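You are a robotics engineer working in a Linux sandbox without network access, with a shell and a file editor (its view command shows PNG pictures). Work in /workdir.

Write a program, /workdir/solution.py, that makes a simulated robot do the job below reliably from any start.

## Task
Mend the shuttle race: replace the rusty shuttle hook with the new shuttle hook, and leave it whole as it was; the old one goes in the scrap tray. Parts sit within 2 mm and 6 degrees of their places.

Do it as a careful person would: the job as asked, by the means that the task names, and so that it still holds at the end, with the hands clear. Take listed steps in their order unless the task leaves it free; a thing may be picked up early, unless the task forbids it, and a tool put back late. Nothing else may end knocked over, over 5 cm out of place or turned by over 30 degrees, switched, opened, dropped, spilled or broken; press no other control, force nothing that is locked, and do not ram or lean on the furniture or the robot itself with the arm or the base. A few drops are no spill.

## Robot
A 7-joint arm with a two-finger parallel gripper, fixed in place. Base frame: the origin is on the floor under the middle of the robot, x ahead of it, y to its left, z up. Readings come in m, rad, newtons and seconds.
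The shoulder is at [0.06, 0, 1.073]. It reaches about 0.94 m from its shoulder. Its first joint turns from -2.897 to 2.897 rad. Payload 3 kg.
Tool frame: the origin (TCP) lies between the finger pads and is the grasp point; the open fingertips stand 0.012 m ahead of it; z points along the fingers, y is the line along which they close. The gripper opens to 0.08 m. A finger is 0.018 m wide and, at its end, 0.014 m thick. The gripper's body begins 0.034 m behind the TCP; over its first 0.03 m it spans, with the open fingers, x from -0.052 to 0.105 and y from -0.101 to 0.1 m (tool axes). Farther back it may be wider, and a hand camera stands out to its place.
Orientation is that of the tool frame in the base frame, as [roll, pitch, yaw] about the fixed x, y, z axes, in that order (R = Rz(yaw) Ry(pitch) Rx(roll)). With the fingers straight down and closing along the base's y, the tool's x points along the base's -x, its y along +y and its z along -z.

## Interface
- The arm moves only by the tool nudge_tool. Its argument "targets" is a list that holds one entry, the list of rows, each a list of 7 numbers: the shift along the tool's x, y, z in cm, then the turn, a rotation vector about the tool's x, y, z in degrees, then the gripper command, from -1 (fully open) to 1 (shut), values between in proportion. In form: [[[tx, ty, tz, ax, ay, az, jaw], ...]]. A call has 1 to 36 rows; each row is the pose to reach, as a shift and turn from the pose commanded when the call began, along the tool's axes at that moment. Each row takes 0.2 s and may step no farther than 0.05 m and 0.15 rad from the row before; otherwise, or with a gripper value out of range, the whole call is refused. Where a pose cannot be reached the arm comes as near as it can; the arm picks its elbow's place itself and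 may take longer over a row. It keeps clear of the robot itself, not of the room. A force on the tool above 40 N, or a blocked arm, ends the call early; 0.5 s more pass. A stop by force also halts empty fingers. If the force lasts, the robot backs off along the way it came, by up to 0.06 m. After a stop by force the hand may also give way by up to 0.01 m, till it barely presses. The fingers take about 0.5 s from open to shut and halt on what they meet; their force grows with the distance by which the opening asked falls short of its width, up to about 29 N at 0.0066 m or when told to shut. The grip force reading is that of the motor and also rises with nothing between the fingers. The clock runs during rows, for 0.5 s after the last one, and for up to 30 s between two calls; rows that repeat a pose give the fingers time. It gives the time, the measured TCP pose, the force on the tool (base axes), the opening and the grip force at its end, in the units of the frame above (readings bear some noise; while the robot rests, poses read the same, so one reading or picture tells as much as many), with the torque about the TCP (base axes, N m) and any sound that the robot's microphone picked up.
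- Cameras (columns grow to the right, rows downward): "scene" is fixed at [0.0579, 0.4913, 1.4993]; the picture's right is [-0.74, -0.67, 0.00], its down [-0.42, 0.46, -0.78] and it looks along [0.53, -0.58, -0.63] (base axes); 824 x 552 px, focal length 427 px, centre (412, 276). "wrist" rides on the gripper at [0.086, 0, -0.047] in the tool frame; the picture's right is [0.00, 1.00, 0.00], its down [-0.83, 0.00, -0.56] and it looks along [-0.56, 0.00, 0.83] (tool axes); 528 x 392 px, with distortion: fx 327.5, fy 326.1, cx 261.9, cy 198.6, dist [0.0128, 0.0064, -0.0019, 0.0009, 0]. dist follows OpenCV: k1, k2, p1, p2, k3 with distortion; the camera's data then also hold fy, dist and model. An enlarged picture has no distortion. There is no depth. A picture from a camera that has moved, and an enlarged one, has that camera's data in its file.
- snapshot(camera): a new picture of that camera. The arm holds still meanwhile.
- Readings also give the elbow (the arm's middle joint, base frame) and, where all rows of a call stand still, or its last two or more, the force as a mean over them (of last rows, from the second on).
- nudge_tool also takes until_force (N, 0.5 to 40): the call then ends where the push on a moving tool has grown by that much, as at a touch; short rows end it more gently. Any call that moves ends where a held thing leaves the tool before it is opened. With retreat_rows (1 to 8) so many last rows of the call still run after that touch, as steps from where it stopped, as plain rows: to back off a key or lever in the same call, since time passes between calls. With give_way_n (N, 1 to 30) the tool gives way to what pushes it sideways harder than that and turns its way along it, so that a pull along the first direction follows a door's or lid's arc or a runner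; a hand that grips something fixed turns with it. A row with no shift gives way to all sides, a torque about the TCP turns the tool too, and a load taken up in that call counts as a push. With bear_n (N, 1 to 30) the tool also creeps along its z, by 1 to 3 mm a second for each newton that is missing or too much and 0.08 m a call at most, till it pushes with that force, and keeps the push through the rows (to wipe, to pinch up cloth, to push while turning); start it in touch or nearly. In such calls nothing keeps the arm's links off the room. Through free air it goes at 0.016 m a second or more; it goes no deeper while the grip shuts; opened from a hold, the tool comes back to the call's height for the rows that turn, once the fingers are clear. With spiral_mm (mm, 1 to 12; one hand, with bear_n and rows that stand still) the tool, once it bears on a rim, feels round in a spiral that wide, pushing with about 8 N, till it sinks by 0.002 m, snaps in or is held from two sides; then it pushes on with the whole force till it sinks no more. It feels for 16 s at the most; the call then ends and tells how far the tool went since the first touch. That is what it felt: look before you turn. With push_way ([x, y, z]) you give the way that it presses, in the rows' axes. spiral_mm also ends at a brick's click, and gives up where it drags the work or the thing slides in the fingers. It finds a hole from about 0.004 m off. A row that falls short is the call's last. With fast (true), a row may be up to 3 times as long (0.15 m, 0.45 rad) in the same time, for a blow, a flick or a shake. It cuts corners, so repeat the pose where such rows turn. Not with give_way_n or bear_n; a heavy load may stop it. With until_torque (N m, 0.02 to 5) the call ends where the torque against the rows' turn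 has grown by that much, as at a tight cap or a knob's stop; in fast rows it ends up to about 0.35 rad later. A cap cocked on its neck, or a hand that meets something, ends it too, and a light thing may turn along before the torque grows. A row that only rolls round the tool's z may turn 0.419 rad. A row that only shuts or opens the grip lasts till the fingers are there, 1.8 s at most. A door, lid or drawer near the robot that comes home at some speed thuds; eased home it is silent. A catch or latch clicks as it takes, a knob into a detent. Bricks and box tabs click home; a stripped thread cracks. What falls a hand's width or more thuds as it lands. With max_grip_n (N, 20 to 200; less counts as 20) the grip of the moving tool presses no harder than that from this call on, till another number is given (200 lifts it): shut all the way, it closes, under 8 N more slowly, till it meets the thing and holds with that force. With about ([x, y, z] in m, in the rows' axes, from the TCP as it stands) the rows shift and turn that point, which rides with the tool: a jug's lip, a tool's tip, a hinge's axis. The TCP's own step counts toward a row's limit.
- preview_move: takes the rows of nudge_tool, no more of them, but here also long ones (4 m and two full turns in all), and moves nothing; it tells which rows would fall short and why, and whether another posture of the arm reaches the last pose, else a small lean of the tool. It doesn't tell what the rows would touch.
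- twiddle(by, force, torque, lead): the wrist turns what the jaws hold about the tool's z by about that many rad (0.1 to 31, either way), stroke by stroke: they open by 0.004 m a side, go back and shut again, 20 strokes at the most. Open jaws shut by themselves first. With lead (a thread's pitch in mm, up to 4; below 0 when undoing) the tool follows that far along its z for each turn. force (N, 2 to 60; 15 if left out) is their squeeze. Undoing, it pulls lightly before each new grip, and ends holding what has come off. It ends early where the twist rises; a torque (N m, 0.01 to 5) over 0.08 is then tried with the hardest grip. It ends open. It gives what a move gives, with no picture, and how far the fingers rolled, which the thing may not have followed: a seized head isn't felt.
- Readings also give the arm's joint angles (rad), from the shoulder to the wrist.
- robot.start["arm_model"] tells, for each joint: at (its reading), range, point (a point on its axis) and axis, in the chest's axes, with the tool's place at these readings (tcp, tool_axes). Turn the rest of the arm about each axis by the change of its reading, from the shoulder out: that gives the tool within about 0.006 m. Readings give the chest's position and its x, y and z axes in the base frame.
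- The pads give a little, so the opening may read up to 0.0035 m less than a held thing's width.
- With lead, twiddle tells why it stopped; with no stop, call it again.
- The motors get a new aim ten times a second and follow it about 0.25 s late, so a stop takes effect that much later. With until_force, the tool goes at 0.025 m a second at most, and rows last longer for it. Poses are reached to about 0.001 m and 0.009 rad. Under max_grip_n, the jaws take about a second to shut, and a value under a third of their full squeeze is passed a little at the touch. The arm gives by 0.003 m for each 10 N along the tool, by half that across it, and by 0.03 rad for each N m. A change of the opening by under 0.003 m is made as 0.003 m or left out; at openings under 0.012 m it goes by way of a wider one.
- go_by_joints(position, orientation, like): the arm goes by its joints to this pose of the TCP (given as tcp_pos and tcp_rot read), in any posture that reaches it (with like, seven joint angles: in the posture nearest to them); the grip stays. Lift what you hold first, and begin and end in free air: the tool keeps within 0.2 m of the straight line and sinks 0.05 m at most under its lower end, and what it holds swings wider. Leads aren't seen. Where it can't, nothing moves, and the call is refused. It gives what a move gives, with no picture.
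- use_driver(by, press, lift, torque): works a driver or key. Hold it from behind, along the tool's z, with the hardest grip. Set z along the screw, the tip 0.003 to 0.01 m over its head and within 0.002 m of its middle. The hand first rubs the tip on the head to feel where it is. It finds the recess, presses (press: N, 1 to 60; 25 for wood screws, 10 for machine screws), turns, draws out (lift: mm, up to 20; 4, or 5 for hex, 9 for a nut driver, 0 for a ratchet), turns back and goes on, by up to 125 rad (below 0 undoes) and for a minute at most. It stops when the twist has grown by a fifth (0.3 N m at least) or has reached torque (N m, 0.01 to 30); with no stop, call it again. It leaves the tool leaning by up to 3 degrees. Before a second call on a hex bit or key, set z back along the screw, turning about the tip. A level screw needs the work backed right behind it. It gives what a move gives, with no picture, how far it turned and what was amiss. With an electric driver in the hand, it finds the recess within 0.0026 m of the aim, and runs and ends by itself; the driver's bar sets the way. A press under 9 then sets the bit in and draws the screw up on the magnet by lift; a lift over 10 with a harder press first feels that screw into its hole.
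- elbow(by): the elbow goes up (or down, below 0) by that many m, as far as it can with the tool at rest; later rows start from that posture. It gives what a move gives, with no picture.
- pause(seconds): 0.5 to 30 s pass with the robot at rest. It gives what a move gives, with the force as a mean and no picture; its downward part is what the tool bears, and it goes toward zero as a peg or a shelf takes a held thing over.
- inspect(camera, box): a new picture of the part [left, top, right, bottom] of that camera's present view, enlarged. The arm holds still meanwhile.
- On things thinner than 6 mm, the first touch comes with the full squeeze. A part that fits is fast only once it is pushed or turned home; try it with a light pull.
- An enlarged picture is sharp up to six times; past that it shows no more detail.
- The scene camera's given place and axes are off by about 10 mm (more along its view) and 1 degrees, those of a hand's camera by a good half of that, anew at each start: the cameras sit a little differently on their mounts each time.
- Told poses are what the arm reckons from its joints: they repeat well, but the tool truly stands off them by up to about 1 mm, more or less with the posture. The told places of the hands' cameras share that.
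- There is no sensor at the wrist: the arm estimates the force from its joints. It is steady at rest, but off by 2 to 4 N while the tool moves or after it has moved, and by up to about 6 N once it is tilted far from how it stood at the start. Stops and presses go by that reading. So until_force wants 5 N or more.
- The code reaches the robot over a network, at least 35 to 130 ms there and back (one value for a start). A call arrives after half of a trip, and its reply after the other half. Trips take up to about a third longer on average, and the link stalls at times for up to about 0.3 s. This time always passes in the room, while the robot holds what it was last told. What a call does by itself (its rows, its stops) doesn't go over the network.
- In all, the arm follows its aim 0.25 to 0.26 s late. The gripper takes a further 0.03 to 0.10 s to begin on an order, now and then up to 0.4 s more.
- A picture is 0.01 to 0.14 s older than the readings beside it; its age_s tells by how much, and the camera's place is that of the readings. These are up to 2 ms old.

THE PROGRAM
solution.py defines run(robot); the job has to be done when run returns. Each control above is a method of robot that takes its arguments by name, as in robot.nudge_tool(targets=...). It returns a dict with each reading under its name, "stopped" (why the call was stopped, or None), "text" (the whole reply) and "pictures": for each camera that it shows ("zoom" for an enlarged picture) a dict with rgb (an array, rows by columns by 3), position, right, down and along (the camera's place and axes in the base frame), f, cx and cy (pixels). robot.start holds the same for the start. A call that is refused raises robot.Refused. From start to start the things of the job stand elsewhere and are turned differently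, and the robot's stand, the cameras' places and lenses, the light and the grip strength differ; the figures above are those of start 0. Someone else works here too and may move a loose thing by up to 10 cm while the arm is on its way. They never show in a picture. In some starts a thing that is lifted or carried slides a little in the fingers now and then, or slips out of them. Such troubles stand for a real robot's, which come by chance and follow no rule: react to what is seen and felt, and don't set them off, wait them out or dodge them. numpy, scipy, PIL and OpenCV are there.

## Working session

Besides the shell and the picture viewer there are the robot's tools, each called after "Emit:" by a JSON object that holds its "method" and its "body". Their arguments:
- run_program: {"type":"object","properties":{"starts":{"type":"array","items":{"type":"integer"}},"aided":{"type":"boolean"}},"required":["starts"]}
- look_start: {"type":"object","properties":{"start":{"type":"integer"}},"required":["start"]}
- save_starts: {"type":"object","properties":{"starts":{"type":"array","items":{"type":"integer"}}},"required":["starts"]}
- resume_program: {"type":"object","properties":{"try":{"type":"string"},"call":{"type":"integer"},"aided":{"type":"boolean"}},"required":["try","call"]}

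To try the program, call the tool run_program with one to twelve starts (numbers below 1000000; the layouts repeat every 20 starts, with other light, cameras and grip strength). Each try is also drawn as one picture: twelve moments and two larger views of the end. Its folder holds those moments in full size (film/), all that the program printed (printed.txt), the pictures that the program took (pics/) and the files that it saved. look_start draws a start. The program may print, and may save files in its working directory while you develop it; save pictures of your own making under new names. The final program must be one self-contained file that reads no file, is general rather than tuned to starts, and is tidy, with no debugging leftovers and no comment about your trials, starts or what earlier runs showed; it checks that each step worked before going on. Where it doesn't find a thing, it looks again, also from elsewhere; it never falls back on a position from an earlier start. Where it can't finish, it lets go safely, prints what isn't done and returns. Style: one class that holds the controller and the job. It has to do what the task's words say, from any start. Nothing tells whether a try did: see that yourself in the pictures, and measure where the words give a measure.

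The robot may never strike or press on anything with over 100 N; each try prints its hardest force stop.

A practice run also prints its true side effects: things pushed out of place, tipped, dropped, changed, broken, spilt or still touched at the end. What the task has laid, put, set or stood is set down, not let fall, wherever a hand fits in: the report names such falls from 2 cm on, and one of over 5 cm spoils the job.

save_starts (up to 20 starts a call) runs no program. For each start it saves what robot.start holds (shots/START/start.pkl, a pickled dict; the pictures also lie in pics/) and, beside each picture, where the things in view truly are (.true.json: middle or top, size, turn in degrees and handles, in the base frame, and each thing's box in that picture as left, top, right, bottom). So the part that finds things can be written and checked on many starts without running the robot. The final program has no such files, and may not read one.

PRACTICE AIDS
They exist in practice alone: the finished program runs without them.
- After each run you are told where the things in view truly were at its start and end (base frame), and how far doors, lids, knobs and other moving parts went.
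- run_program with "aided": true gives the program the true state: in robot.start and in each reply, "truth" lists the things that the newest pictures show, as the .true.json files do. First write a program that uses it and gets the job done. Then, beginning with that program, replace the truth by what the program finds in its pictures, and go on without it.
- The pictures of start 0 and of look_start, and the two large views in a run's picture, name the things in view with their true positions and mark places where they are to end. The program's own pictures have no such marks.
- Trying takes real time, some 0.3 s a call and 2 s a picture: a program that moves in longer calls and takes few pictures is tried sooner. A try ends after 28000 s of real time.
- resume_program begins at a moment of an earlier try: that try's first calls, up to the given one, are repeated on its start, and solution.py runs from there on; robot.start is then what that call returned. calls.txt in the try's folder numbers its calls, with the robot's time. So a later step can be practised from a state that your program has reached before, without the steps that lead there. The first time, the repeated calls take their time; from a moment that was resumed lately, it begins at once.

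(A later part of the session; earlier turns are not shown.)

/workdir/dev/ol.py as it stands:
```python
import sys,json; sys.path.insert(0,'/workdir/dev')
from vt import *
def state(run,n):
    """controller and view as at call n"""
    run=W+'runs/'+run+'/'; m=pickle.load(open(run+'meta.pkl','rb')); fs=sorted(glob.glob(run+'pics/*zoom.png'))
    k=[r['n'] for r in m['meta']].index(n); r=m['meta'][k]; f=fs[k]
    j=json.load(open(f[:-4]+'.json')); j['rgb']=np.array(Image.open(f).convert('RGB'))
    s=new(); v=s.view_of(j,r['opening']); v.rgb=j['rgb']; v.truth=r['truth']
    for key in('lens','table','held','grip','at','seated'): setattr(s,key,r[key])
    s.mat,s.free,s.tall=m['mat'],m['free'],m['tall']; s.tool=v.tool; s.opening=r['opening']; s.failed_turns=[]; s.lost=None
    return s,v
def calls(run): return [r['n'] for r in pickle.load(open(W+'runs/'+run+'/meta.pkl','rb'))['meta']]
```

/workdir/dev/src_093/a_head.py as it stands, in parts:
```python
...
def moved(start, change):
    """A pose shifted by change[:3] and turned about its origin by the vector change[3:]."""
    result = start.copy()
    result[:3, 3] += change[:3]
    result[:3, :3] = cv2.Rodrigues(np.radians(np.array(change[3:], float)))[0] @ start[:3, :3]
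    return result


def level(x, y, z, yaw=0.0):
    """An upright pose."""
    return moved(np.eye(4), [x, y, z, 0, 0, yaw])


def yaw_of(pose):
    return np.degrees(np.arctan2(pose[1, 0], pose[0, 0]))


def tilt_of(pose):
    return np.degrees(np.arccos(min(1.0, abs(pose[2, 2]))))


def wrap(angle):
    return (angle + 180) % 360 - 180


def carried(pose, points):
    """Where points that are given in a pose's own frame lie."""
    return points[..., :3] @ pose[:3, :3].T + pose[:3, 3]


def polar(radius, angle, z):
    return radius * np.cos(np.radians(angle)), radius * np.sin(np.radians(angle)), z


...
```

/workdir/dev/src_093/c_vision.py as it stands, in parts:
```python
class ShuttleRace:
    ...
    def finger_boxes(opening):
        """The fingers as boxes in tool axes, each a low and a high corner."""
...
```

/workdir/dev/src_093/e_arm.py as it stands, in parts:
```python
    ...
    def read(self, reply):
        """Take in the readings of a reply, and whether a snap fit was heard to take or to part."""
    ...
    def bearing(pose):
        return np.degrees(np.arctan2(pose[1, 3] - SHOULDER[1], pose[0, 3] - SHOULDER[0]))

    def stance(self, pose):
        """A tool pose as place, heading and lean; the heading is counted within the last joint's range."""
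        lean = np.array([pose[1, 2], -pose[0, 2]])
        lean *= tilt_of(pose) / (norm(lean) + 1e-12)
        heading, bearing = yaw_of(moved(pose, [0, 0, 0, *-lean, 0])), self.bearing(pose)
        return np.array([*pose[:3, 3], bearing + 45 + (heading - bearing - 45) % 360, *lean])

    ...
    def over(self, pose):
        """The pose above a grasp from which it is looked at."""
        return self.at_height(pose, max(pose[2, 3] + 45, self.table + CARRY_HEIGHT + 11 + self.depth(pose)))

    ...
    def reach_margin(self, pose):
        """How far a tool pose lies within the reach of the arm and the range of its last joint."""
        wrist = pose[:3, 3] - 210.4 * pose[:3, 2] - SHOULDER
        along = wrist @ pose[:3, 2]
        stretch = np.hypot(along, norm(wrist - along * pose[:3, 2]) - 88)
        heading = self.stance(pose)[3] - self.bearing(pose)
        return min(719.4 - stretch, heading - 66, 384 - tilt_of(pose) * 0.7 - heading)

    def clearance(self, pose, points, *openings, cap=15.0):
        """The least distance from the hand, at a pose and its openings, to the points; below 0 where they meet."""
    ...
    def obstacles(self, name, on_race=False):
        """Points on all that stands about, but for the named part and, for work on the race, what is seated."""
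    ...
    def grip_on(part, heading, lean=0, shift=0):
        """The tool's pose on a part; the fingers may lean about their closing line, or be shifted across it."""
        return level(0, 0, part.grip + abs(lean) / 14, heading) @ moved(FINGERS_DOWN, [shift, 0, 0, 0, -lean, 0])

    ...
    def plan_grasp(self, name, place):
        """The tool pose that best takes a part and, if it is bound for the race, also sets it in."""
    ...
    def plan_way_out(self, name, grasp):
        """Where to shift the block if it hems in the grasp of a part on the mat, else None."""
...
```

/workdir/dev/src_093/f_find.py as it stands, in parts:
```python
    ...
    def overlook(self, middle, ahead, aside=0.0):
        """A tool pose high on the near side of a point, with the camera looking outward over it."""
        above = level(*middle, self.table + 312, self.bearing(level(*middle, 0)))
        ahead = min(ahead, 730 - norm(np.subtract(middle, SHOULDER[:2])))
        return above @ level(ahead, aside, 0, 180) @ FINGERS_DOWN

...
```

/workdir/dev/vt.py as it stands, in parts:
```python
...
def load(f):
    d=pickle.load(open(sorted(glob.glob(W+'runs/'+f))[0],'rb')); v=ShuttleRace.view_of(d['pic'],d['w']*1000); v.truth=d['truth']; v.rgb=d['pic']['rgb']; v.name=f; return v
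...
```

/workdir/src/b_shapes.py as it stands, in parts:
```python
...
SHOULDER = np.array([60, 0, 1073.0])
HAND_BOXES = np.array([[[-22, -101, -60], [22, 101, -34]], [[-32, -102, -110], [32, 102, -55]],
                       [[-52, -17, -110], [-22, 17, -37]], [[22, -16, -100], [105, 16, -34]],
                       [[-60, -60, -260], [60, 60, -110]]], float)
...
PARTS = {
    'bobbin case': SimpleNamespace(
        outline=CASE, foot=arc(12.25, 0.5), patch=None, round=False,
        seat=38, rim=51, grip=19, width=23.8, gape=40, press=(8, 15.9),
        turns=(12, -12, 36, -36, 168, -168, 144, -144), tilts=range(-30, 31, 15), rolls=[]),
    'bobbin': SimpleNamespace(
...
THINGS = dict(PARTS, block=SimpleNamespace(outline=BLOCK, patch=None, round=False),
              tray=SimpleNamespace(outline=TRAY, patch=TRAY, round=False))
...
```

View /workdir/runs/094_start5054/film.png

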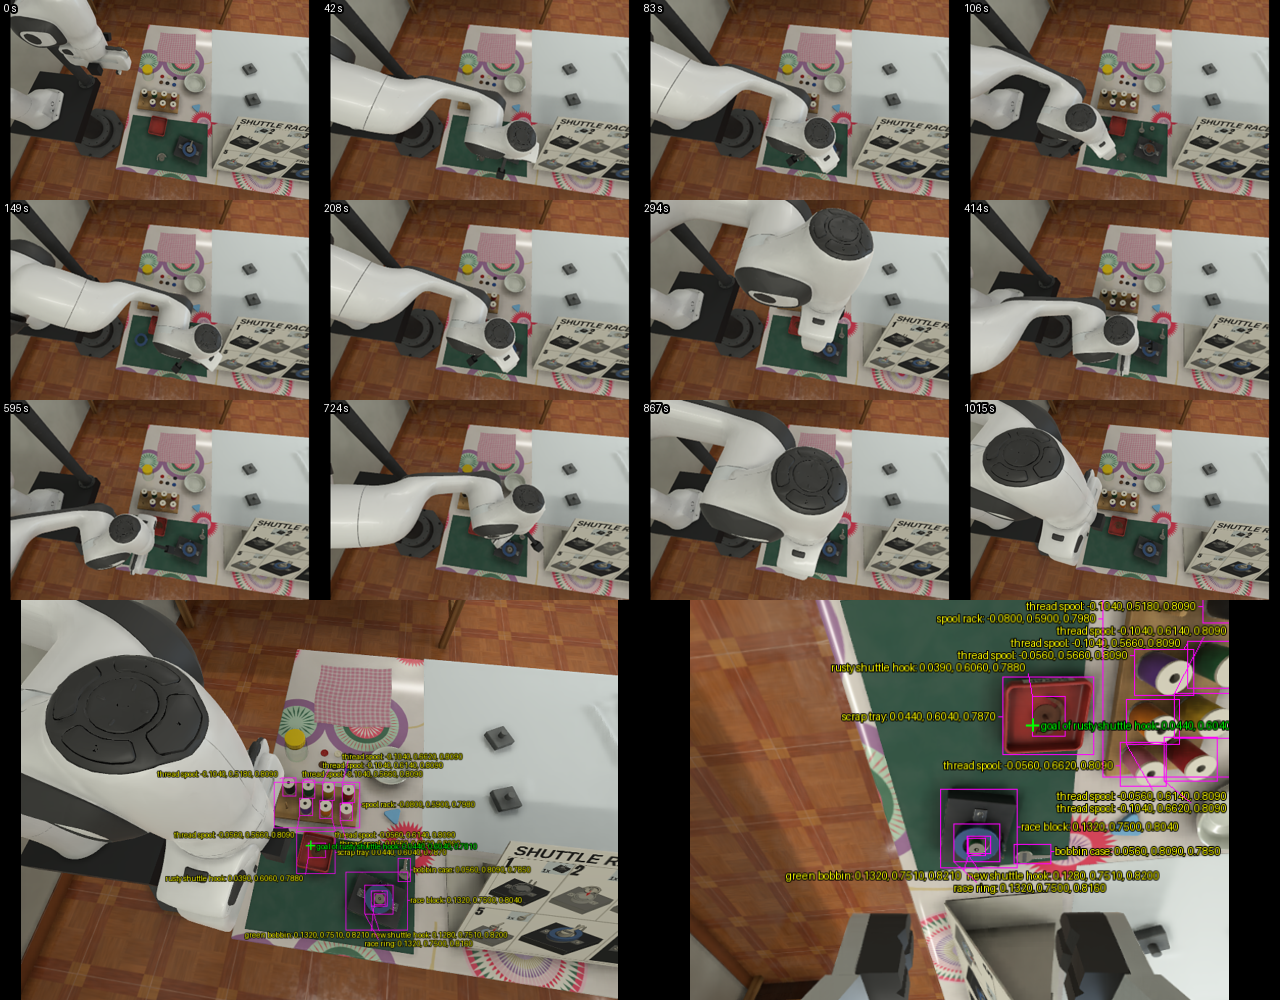

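```bash
cd /workdir; grep "PICK bobbin case\|PRINT\|SLIDE" runs/094_start5054/log.txt | cut -c1-150; sed -n '/def plan_way_out/,$p' src/e_arm.py; cd dev; python3 - <<'E'
from ol import *
ims=[]
for n in (199,203,223):
    s,v=state('094_start5054',n); ims.append(cv2.resize(v.rgb[...,::-1],(528,392)))
cv2.imwrite('m.png',np.hstack(ims))
E
```

```text
 25  29.8 PICK bobbin case [132.9 748.2 832.7 y-26.1 t0.0] turn -12 room 10.8 reach 55.1
184 225.2 PICK bobbin case [51.6 713.5 794.4 y-10.6 t0.0] turn -12 room 8.7 reach 90.1
189 233.0 PRINT Setback: the fingers missed the bobbin case.
203 268.6 PICK bobbin case [60.8 804.0 794.4 y85.9 t6.0] turn 88 room -0.9 reach 20.4
206 276.6 PRINT Setback: the fingers met something over the bobbin case.
223 321.5 PICK bobbin case [62.8 804.6 794.4 y85.8 t6.0] turn 88 room -1.5 reach 19.8
228 333.3 PRINT Setback: the fingers missed the bobbin case.
242 373.0 PICK bobbin case [65.6 807.0 794.5 y83.6 t6.0] turn 88 room -3.3 reach 17.4
245 380.6 PRINT Setback: the fingers met something over the bobbin case.
259 420.8 PICK bobbin case [67.6 807.2 794.6 y83.5 t6.0] turn 87 room -3.7 reach 17.1
261 427.9 PRINT Setback: the fingers met something over the bobbin case.
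273 472.4 PICK bobbin case [67.5 807.1 794.6 y83.5 t6.0] turn 87 room -3.6 reach 17.3
276 480.3 PRINT Setback: the fingers met something over the bobbin case.
286 519.8 PICK bobbin case [67.5 807.2 794.5 y83.5 t6.0] turn 88 room -3.7 reach 17.2
289 528.4 PRINT Setback: the fingers met something over the bobbin case.
303 575.6 PICK bobbin case [69.5 807.7 794.5 y83.3 t6.0] turn 87 room -4.4 reach 16.6
305 582.4 PRINT Setback: the fingers met something over the bobbin case.
317 627.2 PICK bobbin case [69.6 807.5 794.5 y83.3 t6.0] turn 87 room -4.2 reach 16.8
319 634.1 PRINT Setback: the fingers met something over the bobbin case.
331 678.7 PICK bobbin case [69.6 807.3 794.5 y83.3 t6.0] turn 87 room -4.0 reach 17.0
333 685.8 PRINT Setback: the fingers met something over the bobbin case.
343 727.2 PICK bobbin case [69.6 807.4 794.5 y83.3 t6.0] turn 87 room -4.1 reach 16.9
345 734.4 PRINT Setback: the fingers met something over the bobbin case.
357 777.9 PICK bobbin case [69.8 807.5 794.5 y83.3 t6.0] turn 87 room -4.3 reach 16.8
359 784.7 PRINT Setback: the fingers met something over the bobbin case.
373 830.9 PICK bobbin case [69.5 807.5 794.5 y83.3 t6.0] turn 87 room -4.2 reach 16.9
375 837.9 PRINT Setback: the fingers met something over the bobbin case.
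389 881.8 PICK bobbin case [69.6 807.4 794.5 y83.3 t6.0] turn 87 room -4.1 reach 16.9
392 889.1 PRINT Setback: the fingers met something over the bobbin case.
408 938.5 PICK bobbin case [69.3 807.5 794.5 y83.3 t6.0] turn 87 room -4.1 reach 16.9
411 945.9 PRINT Setback: the fingers met something over the bobbin case.
423 989.2 PICK bobbin case [69.7 807.5 794.5 y83.3 t6.0] turn 87 room -4.2 reach 16.8
425 996.2 PRINT Setback: the fingers met something over the bobbin case.
425 996.2 PRINT Stopped: the fingers met something over the bobbin case. Not done: bobbin case to the race
    def plan_way_out(self, name, grasp):
        """Where to shift the block if it hems in the grasp of a part on the mat, else None."""
        def room(pose):
            return self.clearance(grasp, carried(pose, BLOCK), PARTS[name].gape, cap=8)

        block = self.at['block']
        if room(block) > 1 or self.place_of(name) != 'mat':
            return None
        poses = [level(*polar(shift, angle, 0)) @ block for shift in (8, 16, 24) for angle in range(0, 360, 20)]
        return max((pose for pose in poses if room(pose) > 3 and self.block_may_go(pose)),
                   key=lambda pose: room(pose) + min(self.gap_round(pose), 9) - norm(pose - block) / 4, default=None)

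    def plan_parking(self, name, free):
        """A pose on free mat for the held part, near the race and turned much as it will be set in."""
        part, points = PARTS[name], self.obstacles(name)
        middle = len(free) // 2

        def cells(places):
            column, row = np.clip(np.rint(carried(inv(self.mat), places)[..., :2] / 2).astype(int) + middle,
                                  0, 2 * middle).T
            return row.T, column.T

        for other, pose in self.at.items():
            if other != name:
                shape = np.column_stack(cells(carried(pose, THINGS[other].outline))[::-1])
                cv2.fillConvexPoly(free, cv2.convexHull(shape.astype('i4')), 0)
        room = 2 * cv2.distanceTransform(free, cv2.DIST_L2, 5)
        rows, columns = np.nonzero(room[::4, ::4] > 14)
        spots = carried(self.mat, np.column_stack([8 * columns - 2 * middle, 8 * rows - 2 * middle, 0 * rows]))
        spots[:, 2] = self.table
        cost = norm(spots[:, :2] - self.at['block'][:2, 3], axis=1) / 40
        cost += np.maximum(norm(spots - SHOULDER, axis=1) - 830, 0) / 2
        if 'new hook' in self.at and 'new hook' not in (name, *self.seated):
            cost += np.maximum(120 - norm(spots - self.at['new hook'][:3, 3], axis=1), 0) / 15
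        options = []
        for turn in range(-180, 180, 15):
            turned = level(0, 0, 0, yaw_of(self.at['block']) + turn)
            margin = room[cells(spots[:, None] + carried(turned, part.outline[::3]))].min(1)
            merit = np.minimum(margin, 16) - 16 - cost - abs(turn) / 25
            options += [(merit[k], level(*spots[k]) @ turned) for k in np.nonzero(margin > 5)[0]]
        best, choice = -np.inf, None
        for merit, pose in sorted(options, key=lambda option: -option[0]):
            if merit <= best:
                break
            fit = min(self.fitness(pose @ hand, name, points) for hand in (inv(self.grip), *part.rolls))
            if fit > -9 and merit + fit > best:
                best, choice = merit + fit, pose
        if choice is None:
            raise RuntimeError(f'there is no room on the mat for the {name}')
        return choice
```

View /workdir/dev/m.png

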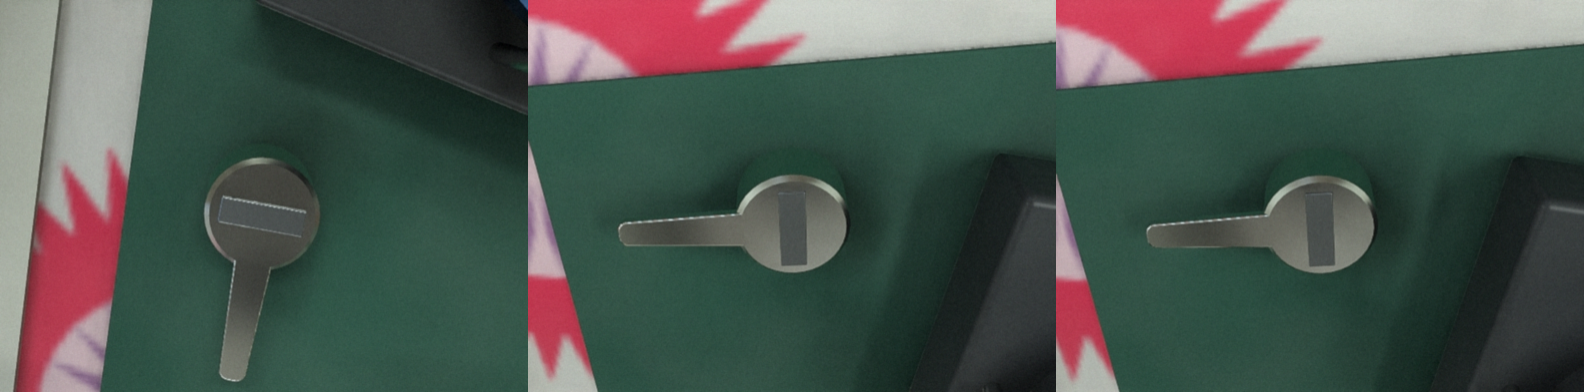

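```bash
cd /workdir/dev; cat > u30.py <<'E'
from ol import *
s,v=state('094_start5054',223); name='bobbin case'; part=PARTS[name]; pose=s.at[name]
pose=level(62.8,804.6,775.5,88.1); s.at[name]=pose
pts=s.obstacles(name); own=carried(pose, part.outline[part.outline[:, 2] > 8])
rest=pts[len(s.tall):]
b=s.bearing(pose); print('bearing',b)
for side in range(-180,180,10):
    best=[]
    for cant in (0,-4,4,-8,8):
      o=[]
      for lean in range(-52,53,2):
        tool = level(*pose[:3, 3], b + side) @ level(0, 0, -0.5) @ s.grip_on(part, 0, lean)@moved(np.eye(4),[0,0,0,cant,0,0])
        if s.reach_margin(tool)>2:
            r=[s.clearance(tool,p,part.gape,cap=9) for p in (s.tall,rest,own)]
            if tool[2,3]-s.table-(np.vstack([HAND_BOXES,s.finger_boxes(40)])*-tool[2,:3]).max(1).sum(1).max()>0: o.append((min(r)-abs(lean)/8,lean,np.round(r)))
      if o: m=max(o,key=lambda x:x[0]); best.append('c%d l%d %s'%(cant,m[1],m[2]))
    print(side,'turn %.0f'%wrap(b+side-88.1+90),' | '.join(best))
E
python3 u30.py
```

```text
bearing 89.80061206185863
-180 turn -88 c0 l-6 [-4.  1. -5.] | c-4 l-8 [ 0. -1. -3.] | c4 l-6 [-3.  4. -6.] | c-8 l-8 [ 0. -3. -2.] | c8 l-6 [-3.  4. -6.]
-170 turn -78 c0 l-8 [-4.  2. -4.] | c-4 l-12 [-1. -1. -3.] | c4 l-8 [-4.  4. -6.] | c-8 l-12 [-1. -4. -1.] | c8 l-6 [-7.  4. -7.]
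-160 turn -68 c0 l-14 [-1. -2. -3.] | c-4 l-16 [-2. -5. -1.] | c4 l-12 [-0.  1. -4.] | c-8 l-14 [-6. -9. -1.] | c8 l-8 [-3.  4. -4.]
-150 turn -58 c0 l-12 [-13. -13.  -1.] | c-4 l-12 [-14. -15.  -1.] | c4 l-14 [-8. -9. -1.] | c-8 l-16 [-14. -15.   0.] | c8 l-16 [-3. -6. -2.]
-140 turn -48 c0 l-20 [-14. -16.   1.] | c-4 l-24 [-15. -16.   3.] | c4 l-16 [-14. -14.   1.] | c-8 l-22 [-19. -16.   3.] | c8 l-10 [-15. -14.   2.]
-130 turn -38 c0 l-28 [-17. -16.   5.] | c-4 l-24 [-23. -16.   6.] | c4 l-24 [-16. -16.   4.] | c-8 l-22 [-25. -16.   7.] | c8 l-16 [-16. -16.   5.]
-120 turn -28 c0 l-2 [-18.  -2.   8.] | c-4 l-10 [-23. -11.   7.] | c4 l2 [-20.  -2.   7.] | c-8 l-18 [-26. -14.   7.] | c8 l8 [-14.   3.   7.]
-110 turn -18 c0 l-4 [-16.  -0.   8.] | c-4 l-16 [-22. -13.   7.] | c4 l6 [-12.   7.   7.] | c8 l16 [-2.  9.  7.]
-100 turn -8 c0 l-6 [-17.  -1.   8.] | c4 l10 [-5.  9.  7.] | c8 l20 [9. 9. 7.]
-90 turn 2 c4 l22 [9. 9. 7.] | c8 l20 [9. 9. 7.]
-80 turn 12 c0 l20 [9. 9. 8.] | c4 l18 [8. 9. 7.] | c8 l18 [9. 9. 7.]
-70 turn 22 c0 l30 [8. 9. 8.] | c-4 l34 [8. 9. 7.] | c4 l26 [8. 8. 7.] | c8 l32 [9. 7. 7.]
-60 turn 32 c0 l40 [9. 7. 8.] | c-4 l40 [9. 8. 7.] | c4 l38 [7. 5. 7.] | c-8 l42 [9. 8. 7.] | c8 l36 [6. 0. 7.]
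-50 turn 42 c0 l46 [9. 5. 5.] | c-4 l38 [7. 5. 6.] | c4 l48 [9. 1. 6.] | c-8 l38 [6. 5. 6.] | c8 l48 [ 9. -2.  6.]
-40 turn 52 c0 l52 [ 9. -2.  4.] | c-4 l52 [9. 3. 3.] | c4 l18 [-10. -10.   3.] | c-8 l34 [4. 4. 3.] | c8 l18 [-11. -12.   3.]
-30 turn 62 c0 l20 [-6. -7. -0.] | c-4 l20 [-6. -6. -0.] | c4 l2 [-11.  -7.  -1.] | c-8 l20 [-2. -1. -0.] | c8 l2 [-11. -11.  -1.]
-20 turn 72 c0 l12 [-4. -5. -4.] | c-4 l12 [-3. -3. -4.] | c4 l12 [-8. -7. -4.] | c-8 l4 [-4.  3. -4.] | c8 l4 [-11.  -7.  -2.]
-10 turn 82 c0 l4 [-4.  2. -5.] | c-4 l4 [-4.  4. -7.] | c4 l10 [-2. -2. -3.] | c-8 l4 [-4.  4. -7.] | c8 l10 [-8. -7. -2.]
0 turn 92 c0 l6 [-4.  1. -5.] | c-4 l6 [-3.  4. -6.] | c4 l8 [ 0. -1. -3.] | c-8 l6 [-3.  4. -6.] | c8 l8 [-2. -3. -2.]
10 turn 102 c0 l8 [-4.  2. -4.] | c-4 l8 [-4.  4. -6.] | c4 l12 [-1. -1. -3.] | c-8 l6 [-7.  4. -7.] | c8 l12 [-1. -4. -1.]
20 turn 112 c0 l2 [-20.   2.  -3.]
30 turn 122 
40 turn 132 
50 turn 142 
60 turn 152 
70 turn 162 c0 l4 [-16.   8.   8.] | c-4 l-6 [-12.   7.   7.] | c4 l16 [-22.  -1.   7.] | c-8 l-16 [-2.  9.  7.]
80 turn 172 c0 l6 [-17.   8.   8.] | c-4 l-10 [-5.  9.  7.] | c-8 l-20 [9. 9. 7.]
90 turn -178 c-4 l-22 [9. 9. 7.] | c-8 l-20 [9. 9. 7.]
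100 turn -168 c0 l-20 [9. 9. 8.] | c-4 l-18 [8. 9. 7.] | c-8 l-18 [9. 9. 7.]
110 turn -158 c0 l-22 [9. 8. 8.] | c-4 l-26 [9. 8. 7.] | c4 l-16 [9. 8. 7.] | c-8 l-26 [9. 6. 7.]
120 turn -148 c0 l-28 [9. 5. 8.] | c-4 l-26 [ 9. -1.  7.] | c4 l-24 [9. 8. 7.] | c-8 l-26 [ 9. -4.  7.] | c8 l-18 [9. 9. 7.]
130 turn -138 c0 l-6 [-3. -3.  6.] | c-4 l-6 [-3. -8.  6.] | c4 l-8 [3. 1. 6.] | c-8 l-4 [-10. -12.   6.] | c8 l-12 [9. 5. 6.]
140 turn -128 c0 l-6 [-0. -5.  2.] | c-4 l-4 [-6. -7.  2.] | c4 l-6 [-0. -0.  2.] | c-8 l-4 [ -6. -11.   2.] | c8 l-10 [9. 4. 2.]
150 turn -118 c0 l-4 [-4. -4. -1.] | c-4 l-4 [-4. -8. -1.] | c4 l-6 [ 2. -0. -1.] | c-8 l-2 [-10. -11.  -1.] | c8 l-6 [ 2.  3. -1.]
160 turn -108 c0 l-4 [-4.  0. -4.] | c-4 l-4 [-4. -5. -4.] | c4 l-4 [-4.  0. -4.] | c-8 l-4 [-4. -7. -2.] | c8 l-4 [-4.  3. -4.]
170 turn -98 c0 l-4 [-4.  2. -5.] | c-4 l-6 [ 1. -1. -3.] | c4 l-4 [-4.  4. -7.] | c-8 l-4 [-4. -6. -2.] | c8 l-4 [-4.  4. -7.]
```

```bash
cd /workdir/dev; cat vt.py | head -40; nproc; ls ../runs | grep -E "^0(69|85|86|91)" | tr '\n' ' '; ls ../runs/085_start5036; grep -h -A12 "missed the\|not where it was" ../runs/0{57,60,69,85}_*/log.txt | grep -c RECOVER
```

```text
import pickle,glob,sys,os,time
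W='/workdir/'
def source(parts=None):
    return ''.join(open(f).read() for f in sorted(glob.glob(W+'src/*.py')))
exec(source())
from PIL import Image
np.set_printoptions(precision=2,suppress=True,linewidth=170)
def load(f):
    d=pickle.load(open(sorted(glob.glob(W+'runs/'+f))[0],'rb')); v=ShuttleRace.view_of(d['pic'],d['w']*1000); v.truth=d['truth']; v.rgb=d['pic']['rgb']; v.name=f; return v
def new():
    s=ShuttleRace.__new__(ShuttleRace); s.lens=inv(MOUNT); return s
def tpose(v,n,z=None):
    t=v.truth[n]; c=np.array(t['centre'])*1000; T=level(c[0],c[1],t['foot_top_z'][0]*1000 if z is None else z,t['yaw'])
    return T@level(0,-4.2 if 'hook' in n else -12.3 if 'case' in n else 0,0)
def draw(s,v,items,k=1.0,text=''):
    im=cv2.resize(v.rgb,None,fx=k,fy=k,interpolation=cv2.INTER_CUBIC)
    for pose,o in items:
        sh=s.unhidden(v,pose,o)
        for (u,w),b in zip(s.pixels(v,s.to_camera(v,pose),o),sh):
            cv2.circle(im,(int(((u+.5)*k-.5)*16),int(((w+.5)*k-.5)*16)),12,(255,0,0) if b else (255,255,0),-1,cv2.LINE_AA,4)
    cv2.putText(im,text,(4,14),0,0.45,(255,255,0),1); return im
def grid(ims,cols,f='dev/a.png',w=None):
    H=max(i.shape[0] for i in ims); Wd=max(i.shape[1] for i in ims); out=[]
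    for i in ims:
        c=np.zeros((H,Wd,3),np.uint8); c[:i.shape[0],:i.shape[1]]=i; out.append(c)
    while len(out)%cols: out.append(np.zeros_like(out[0]))
    im=Image.fromarray(np.vstack([np.hstack(out[i:i+cols]) for i in range(0,len(out),cols)]))
    if w: im=im.resize((w,im.height*w//im.width),Image.LANCZOS)
    im.save(W+f)
def xyz(T): return np.array([*T[:3,3],yaw_of(T)])
2
069_start5024 069_start5025 069_start5026 069_start5027 069_start5028 069_start5029 069_start5030 069_start5031 069_start5032 069_start5033 069_start5034 069_start5035 085_start5036 085_start5037 085_start5038 085_start5039 085_start5040 085_start5041 085_start5042 085_start5043 085_start5044 085_start5045 085_start5046 085_start5047 086_start408 086_start409 086_start410 086_start411 086_start412 086_start413 086_start414 086_start415 091_start416 091_start417 091_start418 091_start419 091_start420 091_start421 091_start422 091_start423 calls.txt
film
film.png
log.txt
meta.pkl
pics
printed.txt
solution.py
state103.pkl
state121.pkl
state146.pkl
state164.pkl
state188.pkl
state46.pkl
state64.pkl
state83.pkl
0grep: ../runs/057_*/log.txt: No such file or directory
grep: ../runs/060_*/log.txt: No such file or directory
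```

```bash
cd /workdir/dev; cat > u31.py <<'E'
# displacements of loose parts seen in the logs (spot before vs. after a "missed"/"not where" setback)
from ol import *
import re
for run in sorted(glob.glob(W+'runs/0*_start*/')):
    try: L=open(run+'log.txt').read().splitlines(); m=pickle.load(open(run+'meta.pkl','rb'))
    except Exception: continue
    if any('DROP' in l or 'slipped' in l for l in L) or 'free' not in m or m['free'] is None: continue
    meta=m['meta']
    for name in ('new hook','race ring','bobbin','bobbin case'):
        last=None
        for r in meta:
            if r['held']==name or name in r['seated']: last=None; continue
            p=r['at'].get(name)
            if p is None: continue
            if last is not None and norm((p-last)[:2,3])>15 and p[2,3]<m['table']+3 and last[2,3]<m['table']+3:
                c=np.rint((inv(m['mat'])@p)[:2,3]/2).astype(int)+len(m['free'])//2
                d=2*cv2.distanceTransform(m['free'],cv2.DIST_L2,5)
                b=(abs((inv(r['at']['block'])@p)[:2,3])-(55,42.5)).max()
                print(run.split('/')[-2],r['n'],name,'moved %.0f'%norm((p-last)[:2,3]),'turn %.0f'%wrap(yaw_of(p)-yaw_of(last)),'mat margin %.0f'%d[c[1],c[0]],'from block %.0f'%b,'r %.0f'%norm(p[:2,3]-SHOULDER[:2]))
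            last=p
E
python3 u31.py 2>&1 | tail -70
```

```text
032_start4 158 bobbin moved 81 turn -0 mat margin 88 from block 38 r 708
032_start8 194 bobbin case moved 93 turn 27 mat margin 53 from block 47 r 606
033_start32 131 race ring moved 88 turn 0 mat margin 48 from block 135 r 607
034_start40 147 race ring moved 33 turn 0 mat margin 55 from block 76 r 638
034_start43 184 bobbin moved 66 turn -0 mat margin 76 from block 22 r 657
034_start47 158 bobbin moved 61 turn -0 mat margin 44 from block 78 r 674
034_start55 138 race ring moved 52 turn 0 mat margin 40 from block 66 r 848
039_start45 113 new hook moved 49 turn -0 mat margin 112 from block 86 r 665
039_start60 116 new hook moved 64 turn 4 mat margin 24 from block 65 r 930
045_start206 186 bobbin case moved 52 turn 3 mat margin 20 from block 72 r 657
046_start216 161 race ring moved 39 turn 0 mat margin 26 from block 92 r 648
056_start236 216 bobbin case moved 63 turn 9 mat margin 34 from block 79 r 658
061_start5016 181 bobbin case moved 60 turn 12 mat margin 64 from block 78 r 653
064_start231 45 bobbin case moved 76 turn -87 mat margin 56 from block 57 r 644
065_start231 78 new hook moved 240 turn -116 mat margin 32 from block 83 r 598
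065_start231 41 race ring moved 129 turn -87 mat margin 56 from block 56 r 645
066_start5014 9 bobbin case moved 66 turn -9 mat margin 30 from block 41 r 801
094_start5054 199 bobbin case moved 89 turn -4 mat margin 28 from block 40 r 802
```

```bash
cd /workdir/dev; cat > cov.py <<'E'
import sys
from vt import *
import vt
def cls_of(d):
    ns={}; exec(''.join(open(f).read() for f in sorted(glob.glob(W+d+'/*.py'))),ns); return ns['ShuttleRace']
def cases(pats=('085_*','069_*','094_*'),n=12,seed=0):
    rng=np.random.default_rng(seed)
    for run in sorted(sum([glob.glob(W+'runs/'+p+'/') for p in pats],[])):
        fs=sorted(glob.glob(run+'state*.pkl'),key=lambda f:int(f.split('state')[-1][:-4]))
        if len(fs)<7: continue
        for f,name in zip(fs[3:7],('new hook','race ring','bobbin','bobbin case')):
            st=pickle.load(open(f,'rb')); p0=st['at'][name]; d=2*cv2.distanceTransform(st['free'],cv2.DIST_L2,5); k=0
            for _ in range(400):
                r,a=rng.uniform(30,100),rng.uniform(0,360); p=level(*polar(r,a,0))@p0@level(0,0,0,rng.normal(0,10))
                o=carried(p,THINGS[name].outline); c=np.clip(np.rint(carried(inv(st['mat']),o)[:,:2]/2).astype(int)+len(d)//2,0,len(d)-1)
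                if d[c[:,1],c[:,0]].min()<4: continue
                ok=True
                for other,q in st['at'].items():
                    if other==name or other in st['seated']: continue
                    loc=abs(carried(inv(q),o)[:,:2])
                    if other in('block','tray'): ok&=(loc-((55,42.5) if other=='block' else (42.5,37.5))).max(1).min()>8
                    else: ok&=norm(o[:,None,:2]-carried(q,THINGS[other].outline)[:,:2],axis=-1).min()>8 and norm((p-q)[:2,3])>30
                if not ok: continue
                yield run.split('/')[-2],name,st,p; k+=1
                if k==n: break
def make(C,st,name,p):
    s=C.__new__(C)
    for k,v in st.items(): setattr(s,k,v)
    s.at=dict(st['at']); s.at[name]=p; s.held=None; s.opening=40; s.failed_turns=[]; s.turn=0
    s.tool=s.overlook(s.mat[:2,3],-135); return s
def judge(s,name):
    part=PARTS[name]; p=s.at[name]; t0=time.time()
    try: g=s.plan_grasp(name,'race')
    except RuntimeError as e: return dict(bad=True,why=str(e),t=0)
    t0=time.time()-t0
    pts=np.vstack([s.obstacles(name),carried(p,part.outline[part.outline[:,2]>8])])
    room=min(s.clearance(level(0,0,z)@g,pts,part.gape) for z in (0,8,16,30,45)); reach=min(s.reach_margin(g),s.reach_margin(s.over(g))+2)
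    out=room<0.5 and s.plan_way_out(name,g) is not None
    return dict(bad=(room<0 and not out) or reach<0,room=round(room,1),reach=round(reach,1),tilt=round(tilt_of(g)),out=out,t=round(t0,1),r=round(norm(p[:2,3]-SHOULDER[:2])),turn=round(wrap(s.stance(g)[3]-yaw_of(p)+90)))
if __name__=='__main__':
    C=cls_of(sys.argv[1]); R=[]
    for i,(run,name,st,p) in enumerate(cases()):
        j=judge(make(C,st,name,p),name); R.append((i,run,name,j))
    pickle.dump(R,open('cov_%s.pkl'%sys.argv[1].split('/')[-1],'wb'))
    for name in ('new hook','race ring','bobbin','bobbin case'):
        r=[x[3] for x in R if x[2]==name]; print(name,len(r),'bad',sum(x['bad'] for x in r),'tight',sum(x.get('room',0)<2 for x in r),'leaning',sum(x.get('tilt',0)>0 for x in r),'shift',sum(x.get('out',0) for x in r),'tmax',max(x['t'] for x in r))
    for x in R:
        if x[3]['bad']: print(x)
E
time python3 cov.py dev/src_093 | cut -c1-220 | sed 's/np.float64//g; s/np.True_/T/g; s/np.False_/F/g'
```

```text
new hook 289 bad 12 tight 15 leaning 18 shift 0 tmax 0.8
race ring 288 bad 2 tight 2 leaning 10 shift 0 tmax 1.0
bobbin 300 bad 21 tight 44 leaning 77 shift 0 tmax 1.3
bobbin case 300 bad 38 tight 65 leaning 59 shift 0 tmax 1.1
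(41, '069_start5024', 'bobbin case', {'bad': True, 'room': (-0.6), 'reach': (50.6), 'tilt': 30, 'out': False, 't': 0.1, 'r': 786, 'turn': 12})
(259, '069_start5029', 'bobbin', {'bad': True, 'room': (-8.9), 'reach': (3.0), 'tilt': 30, 'out': False, 't': 0.8, 'r': 848, 'turn': 26})
(260, '069_start5029', 'bobbin', {'bad': True, 'room': (-9.7), 'reach': (5.0), 'tilt': 30, 'out': False, 't': 0.8, 'r': 845, 'turn': 29})
(263, '069_start5029', 'bobbin', {'bad': True, 'room': (-2.3), 'reach': (75.0), 'tilt': 0, 'out': False, 't': 0.1, 'r': 729, 'turn': -54})
(264, '069_start5029', 'bobbin', {'bad': True, 'room': (-5.2), 'reach': (6.6), 'tilt': 12, 'out': False, 't': 0.9, 'r': 837, 'turn': 31})
(267, '069_start5029', 'bobbin', {'bad': True, 'room': (-3.0), 'reach': (40.8), 'tilt': 0, 'out': False, 't': 1.1, 'r': 763, 'turn': 162})
(277, '069_start5029', 'bobbin case', {'bad': True, 'room': (-2.6), 'reach': (45.8), 'tilt': 0, 'out': False, 't': 0.0, 'r': 758, 'turn': 36})
(307, '069_start5030', 'bobbin', {'bad': True, 'room': (-2.5), 'reach': (4.2), 'tilt': 14, 'out': False, 't': 0.9, 'r': 842, 'turn': 38})
(371, '069_start5031', 'bobbin case', {'bad': True, 'room': (-1.8), 'reach': (16.8), 'tilt': 0, 'out': False, 't': 0.1, 'r': 785, 'turn': -144})
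(376, '069_start5031', 'bobbin case', {'bad': True, 'room': (-3.5), 'reach': (15.5), 'tilt': 10, 'out': False, 't': 0.6, 'r': 814, 'turn': 62})
(417, '069_start5032', 'bobbin case', {'bad': True, 'room': (-2.8), 'reach': (80.4), 'tilt': 0, 'out': False, 't': 0.1, 'r': 723, 'turn': -36})
(418, '069_start5032', 'bobbin case', {'bad': True, 'room': (-7.6), 'reach': (4.7), 'tilt': 20, 'out': False, 't': 0.5, 'r': 860, 'turn': 63})
(422, '069_start5032', 'bobbin case', {'bad': True, 'room': (-9.3), 'reach': (6.0), 'tilt': 22, 'out': False, 't': 0.5, 'r': 861, 'turn': 66})
(424, '069_start5032', 'bobbin case', {'bad': True, 'room': (-2.5), 'reach': (4.4), 'tilt': 20, 'out': False, 't': 0.5, 'r': 857, 'turn': 67})
(453, '069_start5033', 'bobbin', {'bad': True, 'room': (-1.4), 'reach': (68.5), 'tilt': 0, 'out': False, 't': 1.0, 'r': 735, 'turn': -162})
(471, '069_start5033', 'bobbin case', {'bad': True, 'room': (-3.0), 'reach': (69.7), 'tilt': 0, 'out': False, 't': 0.1, 'r': 720, 'turn': -168})
(506, '069_start5034', 'bobbin', {'bad': True, 'room': (-9.8), 'reach': (12.8), 'tilt': 0, 'out': False, 't': 0.2, 'r': 791, 'turn': 18})
(509, '069_start5034', 'bobbin', {'bad': True, 'room': (-3.1), 'reach': (15.1), 'tilt': 15, 'out': False, 't': 1.1, 'r': 782, 'turn': -168})
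(510, '069_start5034', 'bobbin case', {'bad': True, 'room': (-4.0), 'reach': (30.9), 'tilt': 0, 'out': False, 't': 0.1, 'r': 660, 'turn': -168})
(511, '069_start5034', 'bobbin case', {'bad': True, 'room': (-7.4), 'reach': (39.8), 'tilt': 0, 'out': False, 't': 0.0, 'r': 764, 'turn': -36})
(513, '069_start5034', 'bobbin case', {'bad': True, 'room': (-1.0), 'reach': (61.6), 'tilt': 0, 'out': False, 't': 0.1, 'r': 664, 'turn': -144})
(515, '069_start5034', 'bobbin case', {'bad': True, 'room': (-3.2), 'reach': (50.6), 'tilt': 0, 'out': False, 't': 0.0, 'r': 753, 'turn': -36})
(516, '069_start5034', 'bobbin case', {'bad': True, 'room': (-5.2), 'reach': (142.9), 'tilt': 0, 'out': False, 't': 0.1, 'r': 661, 'turn': -36})
(517, '069_start5034', 'bobbin case', {'bad': True, 'room': (-3.2), 'reach': (80.0), 'tilt': 0, 'out': False, 't': 0.1, 'r': 666, 'turn': 36})
(552, '069_start5035', 'bobbin', {'bad': True, 'room': (-5.4), 'reach': (136.6), 'tilt': 15, 'out': False, 't': 0.7, 'r': 697, 'turn': 30})
(557, '069_start5035', 'bobbin', {'bad': True, 'room': (-3.3), 'reach': (119.1), 'tilt': 15, 'out': False, 't': 0.7, 'r': 698, 'turn': 48})
(560, '069_start5035', 'bobbin case', {'bad': True, 'room': (-6.0), 'reach': (7.2), 'tilt': 6, 'out': False, 't': 0.9, 'r': 818, 'turn': 90})
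(564, '069_start5035', 'bobbin case', {'bad': True, 'room': (-0.8), 'reach': (4.1), 'tilt': 6, 'out': False, 't': 0.7, 'r': 823, 'turn': 114})
(598, '085_start5036', 'bobbin', {'bad': True, 'room': (-0.8), 'reach': (2.0), 'tilt': 18, 'out': False, 't': 0.8, 'r': 858, 'turn': 111})
(603, '085_start5036', 'bobbin', {'bad': True, 'room': (-1.3), 'reach': (5.5), 'tilt': 14, 'out': False, 't': 1.0, 'r': 835, 'turn': 51})
(650, '085_start5037', 'bobbin', {'bad': True, 'room': (-3.9), 'reach': (6.8), 'tilt': 6, 'out': False, 't': 1.0, 'r': 818, 'turn': 58})
(659, '085_start5037', 'bobbin case', {'bad': True, 'room': (-2.5), 'reach': (141.3), 'tilt': 0, 'out': False, 't': 0.1, 'r': 646, 'turn': -36})
(692, '085_start5038', 'bobbin', {'bad': True, 'room': (-1.2), 'reach': (12.3), 'tilt': 0, 'out': False, 't': 0.1, 'r': 792, 'turn': 54})
(702, '085_start5038', 'bobbin case', {'bad': True, 'room': (-7.4), 'reach': (36.6), 'tilt': 22, 'out': False, 't': 1.0, 'r': 808, 'turn': 56})
(703, '085_start5038', 'bobbin case', {'bad': True, 'room': (-7.6), 'reach': (31.0), 'tilt': 30, 'out': False, 't': 1.1, 'r': 813, 'turn': 51})
(704, '085_start5038', 'bobbin case', {'bad': True, 'room': (-0.3), 'reach': (26.9), 'tilt': 15, 'out': False, 't': 0.2, 'r': 778, 'turn': 168})
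(706, '085_start5038', 'bobbin case', {'bad': True, 'room': (-9.5), 'reach': (35.8), 'tilt': 26, 'out': False, 't': 1.0, 'r': 814, 'turn': 55})
(713, '085_start5038', 'bobbin case', {'bad': True, 'room': (-0.8), 'reach': (8.9), 'tilt': 0, 'out': False, 't': 0.0, 'r': 795, 'turn': 36})
(760, '085_start5039', 'bobbin case', {'bad': True, 'room': (-2.4), 'reach': (3.2), 'tilt': 18, 'out': False, 't': 0.7, 'r': 844, 'turn': 58})
(763, '085_start5040', 'new hook', {'bad': True, 'room': (-0.3), 'reach': (2.8), 'tilt': 46, 'out': False, 't': 0.2, 'r': 905, 'turn': -23})
(765, '085_start5040', 'new hook', {'bad': True, 'why': 'the new hook lies out of reach', 't': 0})
(767, '085_start5040', 'new hook', {'bad': True, 'why': 'the new hook lies out of reach', 't': 0})
(768, '085_start5040', 'new hook', {'bad': True, 'why': 'the new hook lies out of reach', 't': 0})
(769, '085_start5040', 'new hook', {'bad': True, 'room': (-0.6), 'reach': (4.4), 'tilt': 28, 'out': False, 't': 0.4, 'r': 866, 'turn': -38})
(770, '085_start5040', 'new hook', {'bad': True, 'why': 'the new hook lies out of reach', 't': 0})
(772, '085_start5040', 'new hook', {'bad': True, 'room': (-10.7), 'reach': (3.0), 'tilt': 34, 'out': False, 't': 0.3, 'r': 890, 'turn': -41})
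(773, '085_start5040', 'new hook', {'bad': True, 'why': 'the new hook lies out of reach', 't': 0})
(779, '085_start5040', 'bobbin', {'bad': True, 'room': (-2.6), 'reach': (19.8), 'tilt': 0, 'out': False, 't': 0.2, 'r': 784, 'turn': -18})
(787, '085_start5040', 'bobbin', {'bad': True, 'room': (-0.4), 'reach': (4.4), 'tilt': 28, 'out': False, 't': 0.5, 'r': 864, 'turn': 49})
(788, '085_start5040', 'bobbin case', {'bad': True, 'room': (-7.8), 'reach': (13.7), 'tilt': 0, 'out': False, 't': 0.0, 'r': 791, 'turn': 12})
(848, '085_start5042', 'new hook', {'bad': True, 'room': (-5.7), 'reach': (7.4), 'tilt': 12, 'out': False, 't': 0.5, 'r': 836, 'turn': -51})
(852, '085_start5042', 'new hook', {'bad': True, 'room': (-3.2), 'reach': (7.2), 'tilt': 16, 'out': False, 't': 0.5, 'r': 848, 'turn': -40})
(854, '085_start5042', 'new hook', {'bad': True, 'room': (-10.2), 'reach': (5.8), 'tilt': 26, 'out': False, 't': 0.4, 'r': 858, 'turn': -39})
(855, '085_start5042', 'new hook', {'bad': True, 'room': (-4.7), 'reach': (11.4), 'tilt': 18, 'out': False, 't': 0.6, 'r': 831, 'turn': -67})
(863, '085_start5042', 'race ring', {'bad': True, 'room': (-1.7), 'reach': (2.9), 'tilt': 8, 'out': False, 't': 0.9, 'r': 828, 'turn': 22})
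(913, '085_start5043', 'race ring', {'bad': True, 'room': (-0.4), 'reach': (57.8), 'tilt': 0, 'out': False, 't': 0.2, 'r': 693, 'turn': -30})
(932, '085_start5043', 'bobbin case', {'bad': True, 'room': (-2.8), 'reach': (19.9), 'tilt': 0, 'out': False, 't': 0.0, 'r': 784, 'turn': -36})
(934, '085_start5043', 'bobbin case', {'bad': True, 'room': (-2.9), 'reach': (23.6), 'tilt': 15, 'out': False, 't': 0.1, 'r': 792, 'turn': -144})
(936, '085_start5043', 'bobbin case', {'bad': True, 'room': (-3.9), 'reach': (10.1), 'tilt': 15, 'out': False, 't': 0.1, 'r': 781, 'turn': -168})
(938, '085_start5043', 'bobbin case', {'bad': True, 'room': (-5.1), 'reach': (17.1), 'tilt': 15, 'out': False, 't': 0.1, 'r': 798, 'turn': -144})
(941, '085_start5043', 'bobbin case', {'bad': True, 'room': (-6.4), 'reach': (13.0), 'tilt': 10, 'out': False, 't': 1.0, 'r': 808, 'turn': 117})
(943, '085_start5043', 'bobbin case', {'bad': True, 'room': (-1.8), 'reach': (25.1), 'tilt': 0, 'out': False, 't': 0.0, 'r': 779, 'turn': -36})
(988, '085_start5044', 'bobbin case', {'bad': True, 'room': (-2.3), 'reach': (77.3), 'tilt': 0, 'out': False, 't': 0.1, 'r': 699, 'turn': -144})
(991, '085_start5044', 'bobbin case', {'bad': True, 'room': (-3.8), 'reach': (47.9), 'tilt': 0, 'out': False, 't': 0.2, 'r': 718, 'turn': 168})
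(1072, '085_start5046', 'bobbin', {'bad': True, 'room': (-13.7), 'reach': (7.4), 'tilt': 18, 'out': False, 't': 0.9, 'r': 849, 'turn': 100})
(1081, '085_start5046', 'bobbin case', {'bad': True, 'room': (-3.9), 'reach': (48.9), 'tilt': 0, 'out': False, 't': 0.1, 'r': 693, 'turn': -168})
(1156, '094_start5054', 'bobbin', {'bad': True, 'room': (-8.9), 'reach': (22.4), 'tilt': 8, 'out': False, 't': 1.2, 'r': 805, 'turn': 111})
(1157, '094_start5054', 'bobbin', {'bad': True, 'room': (-6.2), 'reach': (8.2), 'tilt': 14, 'out': False, 't': 1.2, 'r': 811, 'turn': 132})
(1159, '094_start5054', 'bobbin', {'bad': True, 'room': (-6.9), 'reach': (24.4), 'tilt': 8, 'out': False, 't': 1.1, 'r': 806, 'turn': 107})
(1165, '094_start5054', 'bobbin case', {'bad': True, 'room': (-12.8), 'reach': (24.8), 'tilt': 16, 'out': False, 't': 1.1, 'r': 811, 'turn': 59})
(1173, '094_start5054', 'bobbin case', {'bad': True, 'room': (-5.6), 'reach': (30.6), 'tilt': 15, 'out': False, 't': 0.1, 'r': 751, 'turn': -12})
(1175, '094_start5054', 'bobbin case', {'bad': True, 'room': (-15.1), 'reach': (18.9), 'tilt': 6, 'out': False, 't': 1.1, 'r': 806, 'turn': 83})
(1176, '094_start5054', 'bobbin case', {'bad': True, 'room': (-0.9), 'reach': (4.2), 'tilt': 14, 'out': False, 't': 0.9, 'r': 811, 'turn': 116})
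real	3m59.457s
user	3m58.254s
sys	0m0.450s
```

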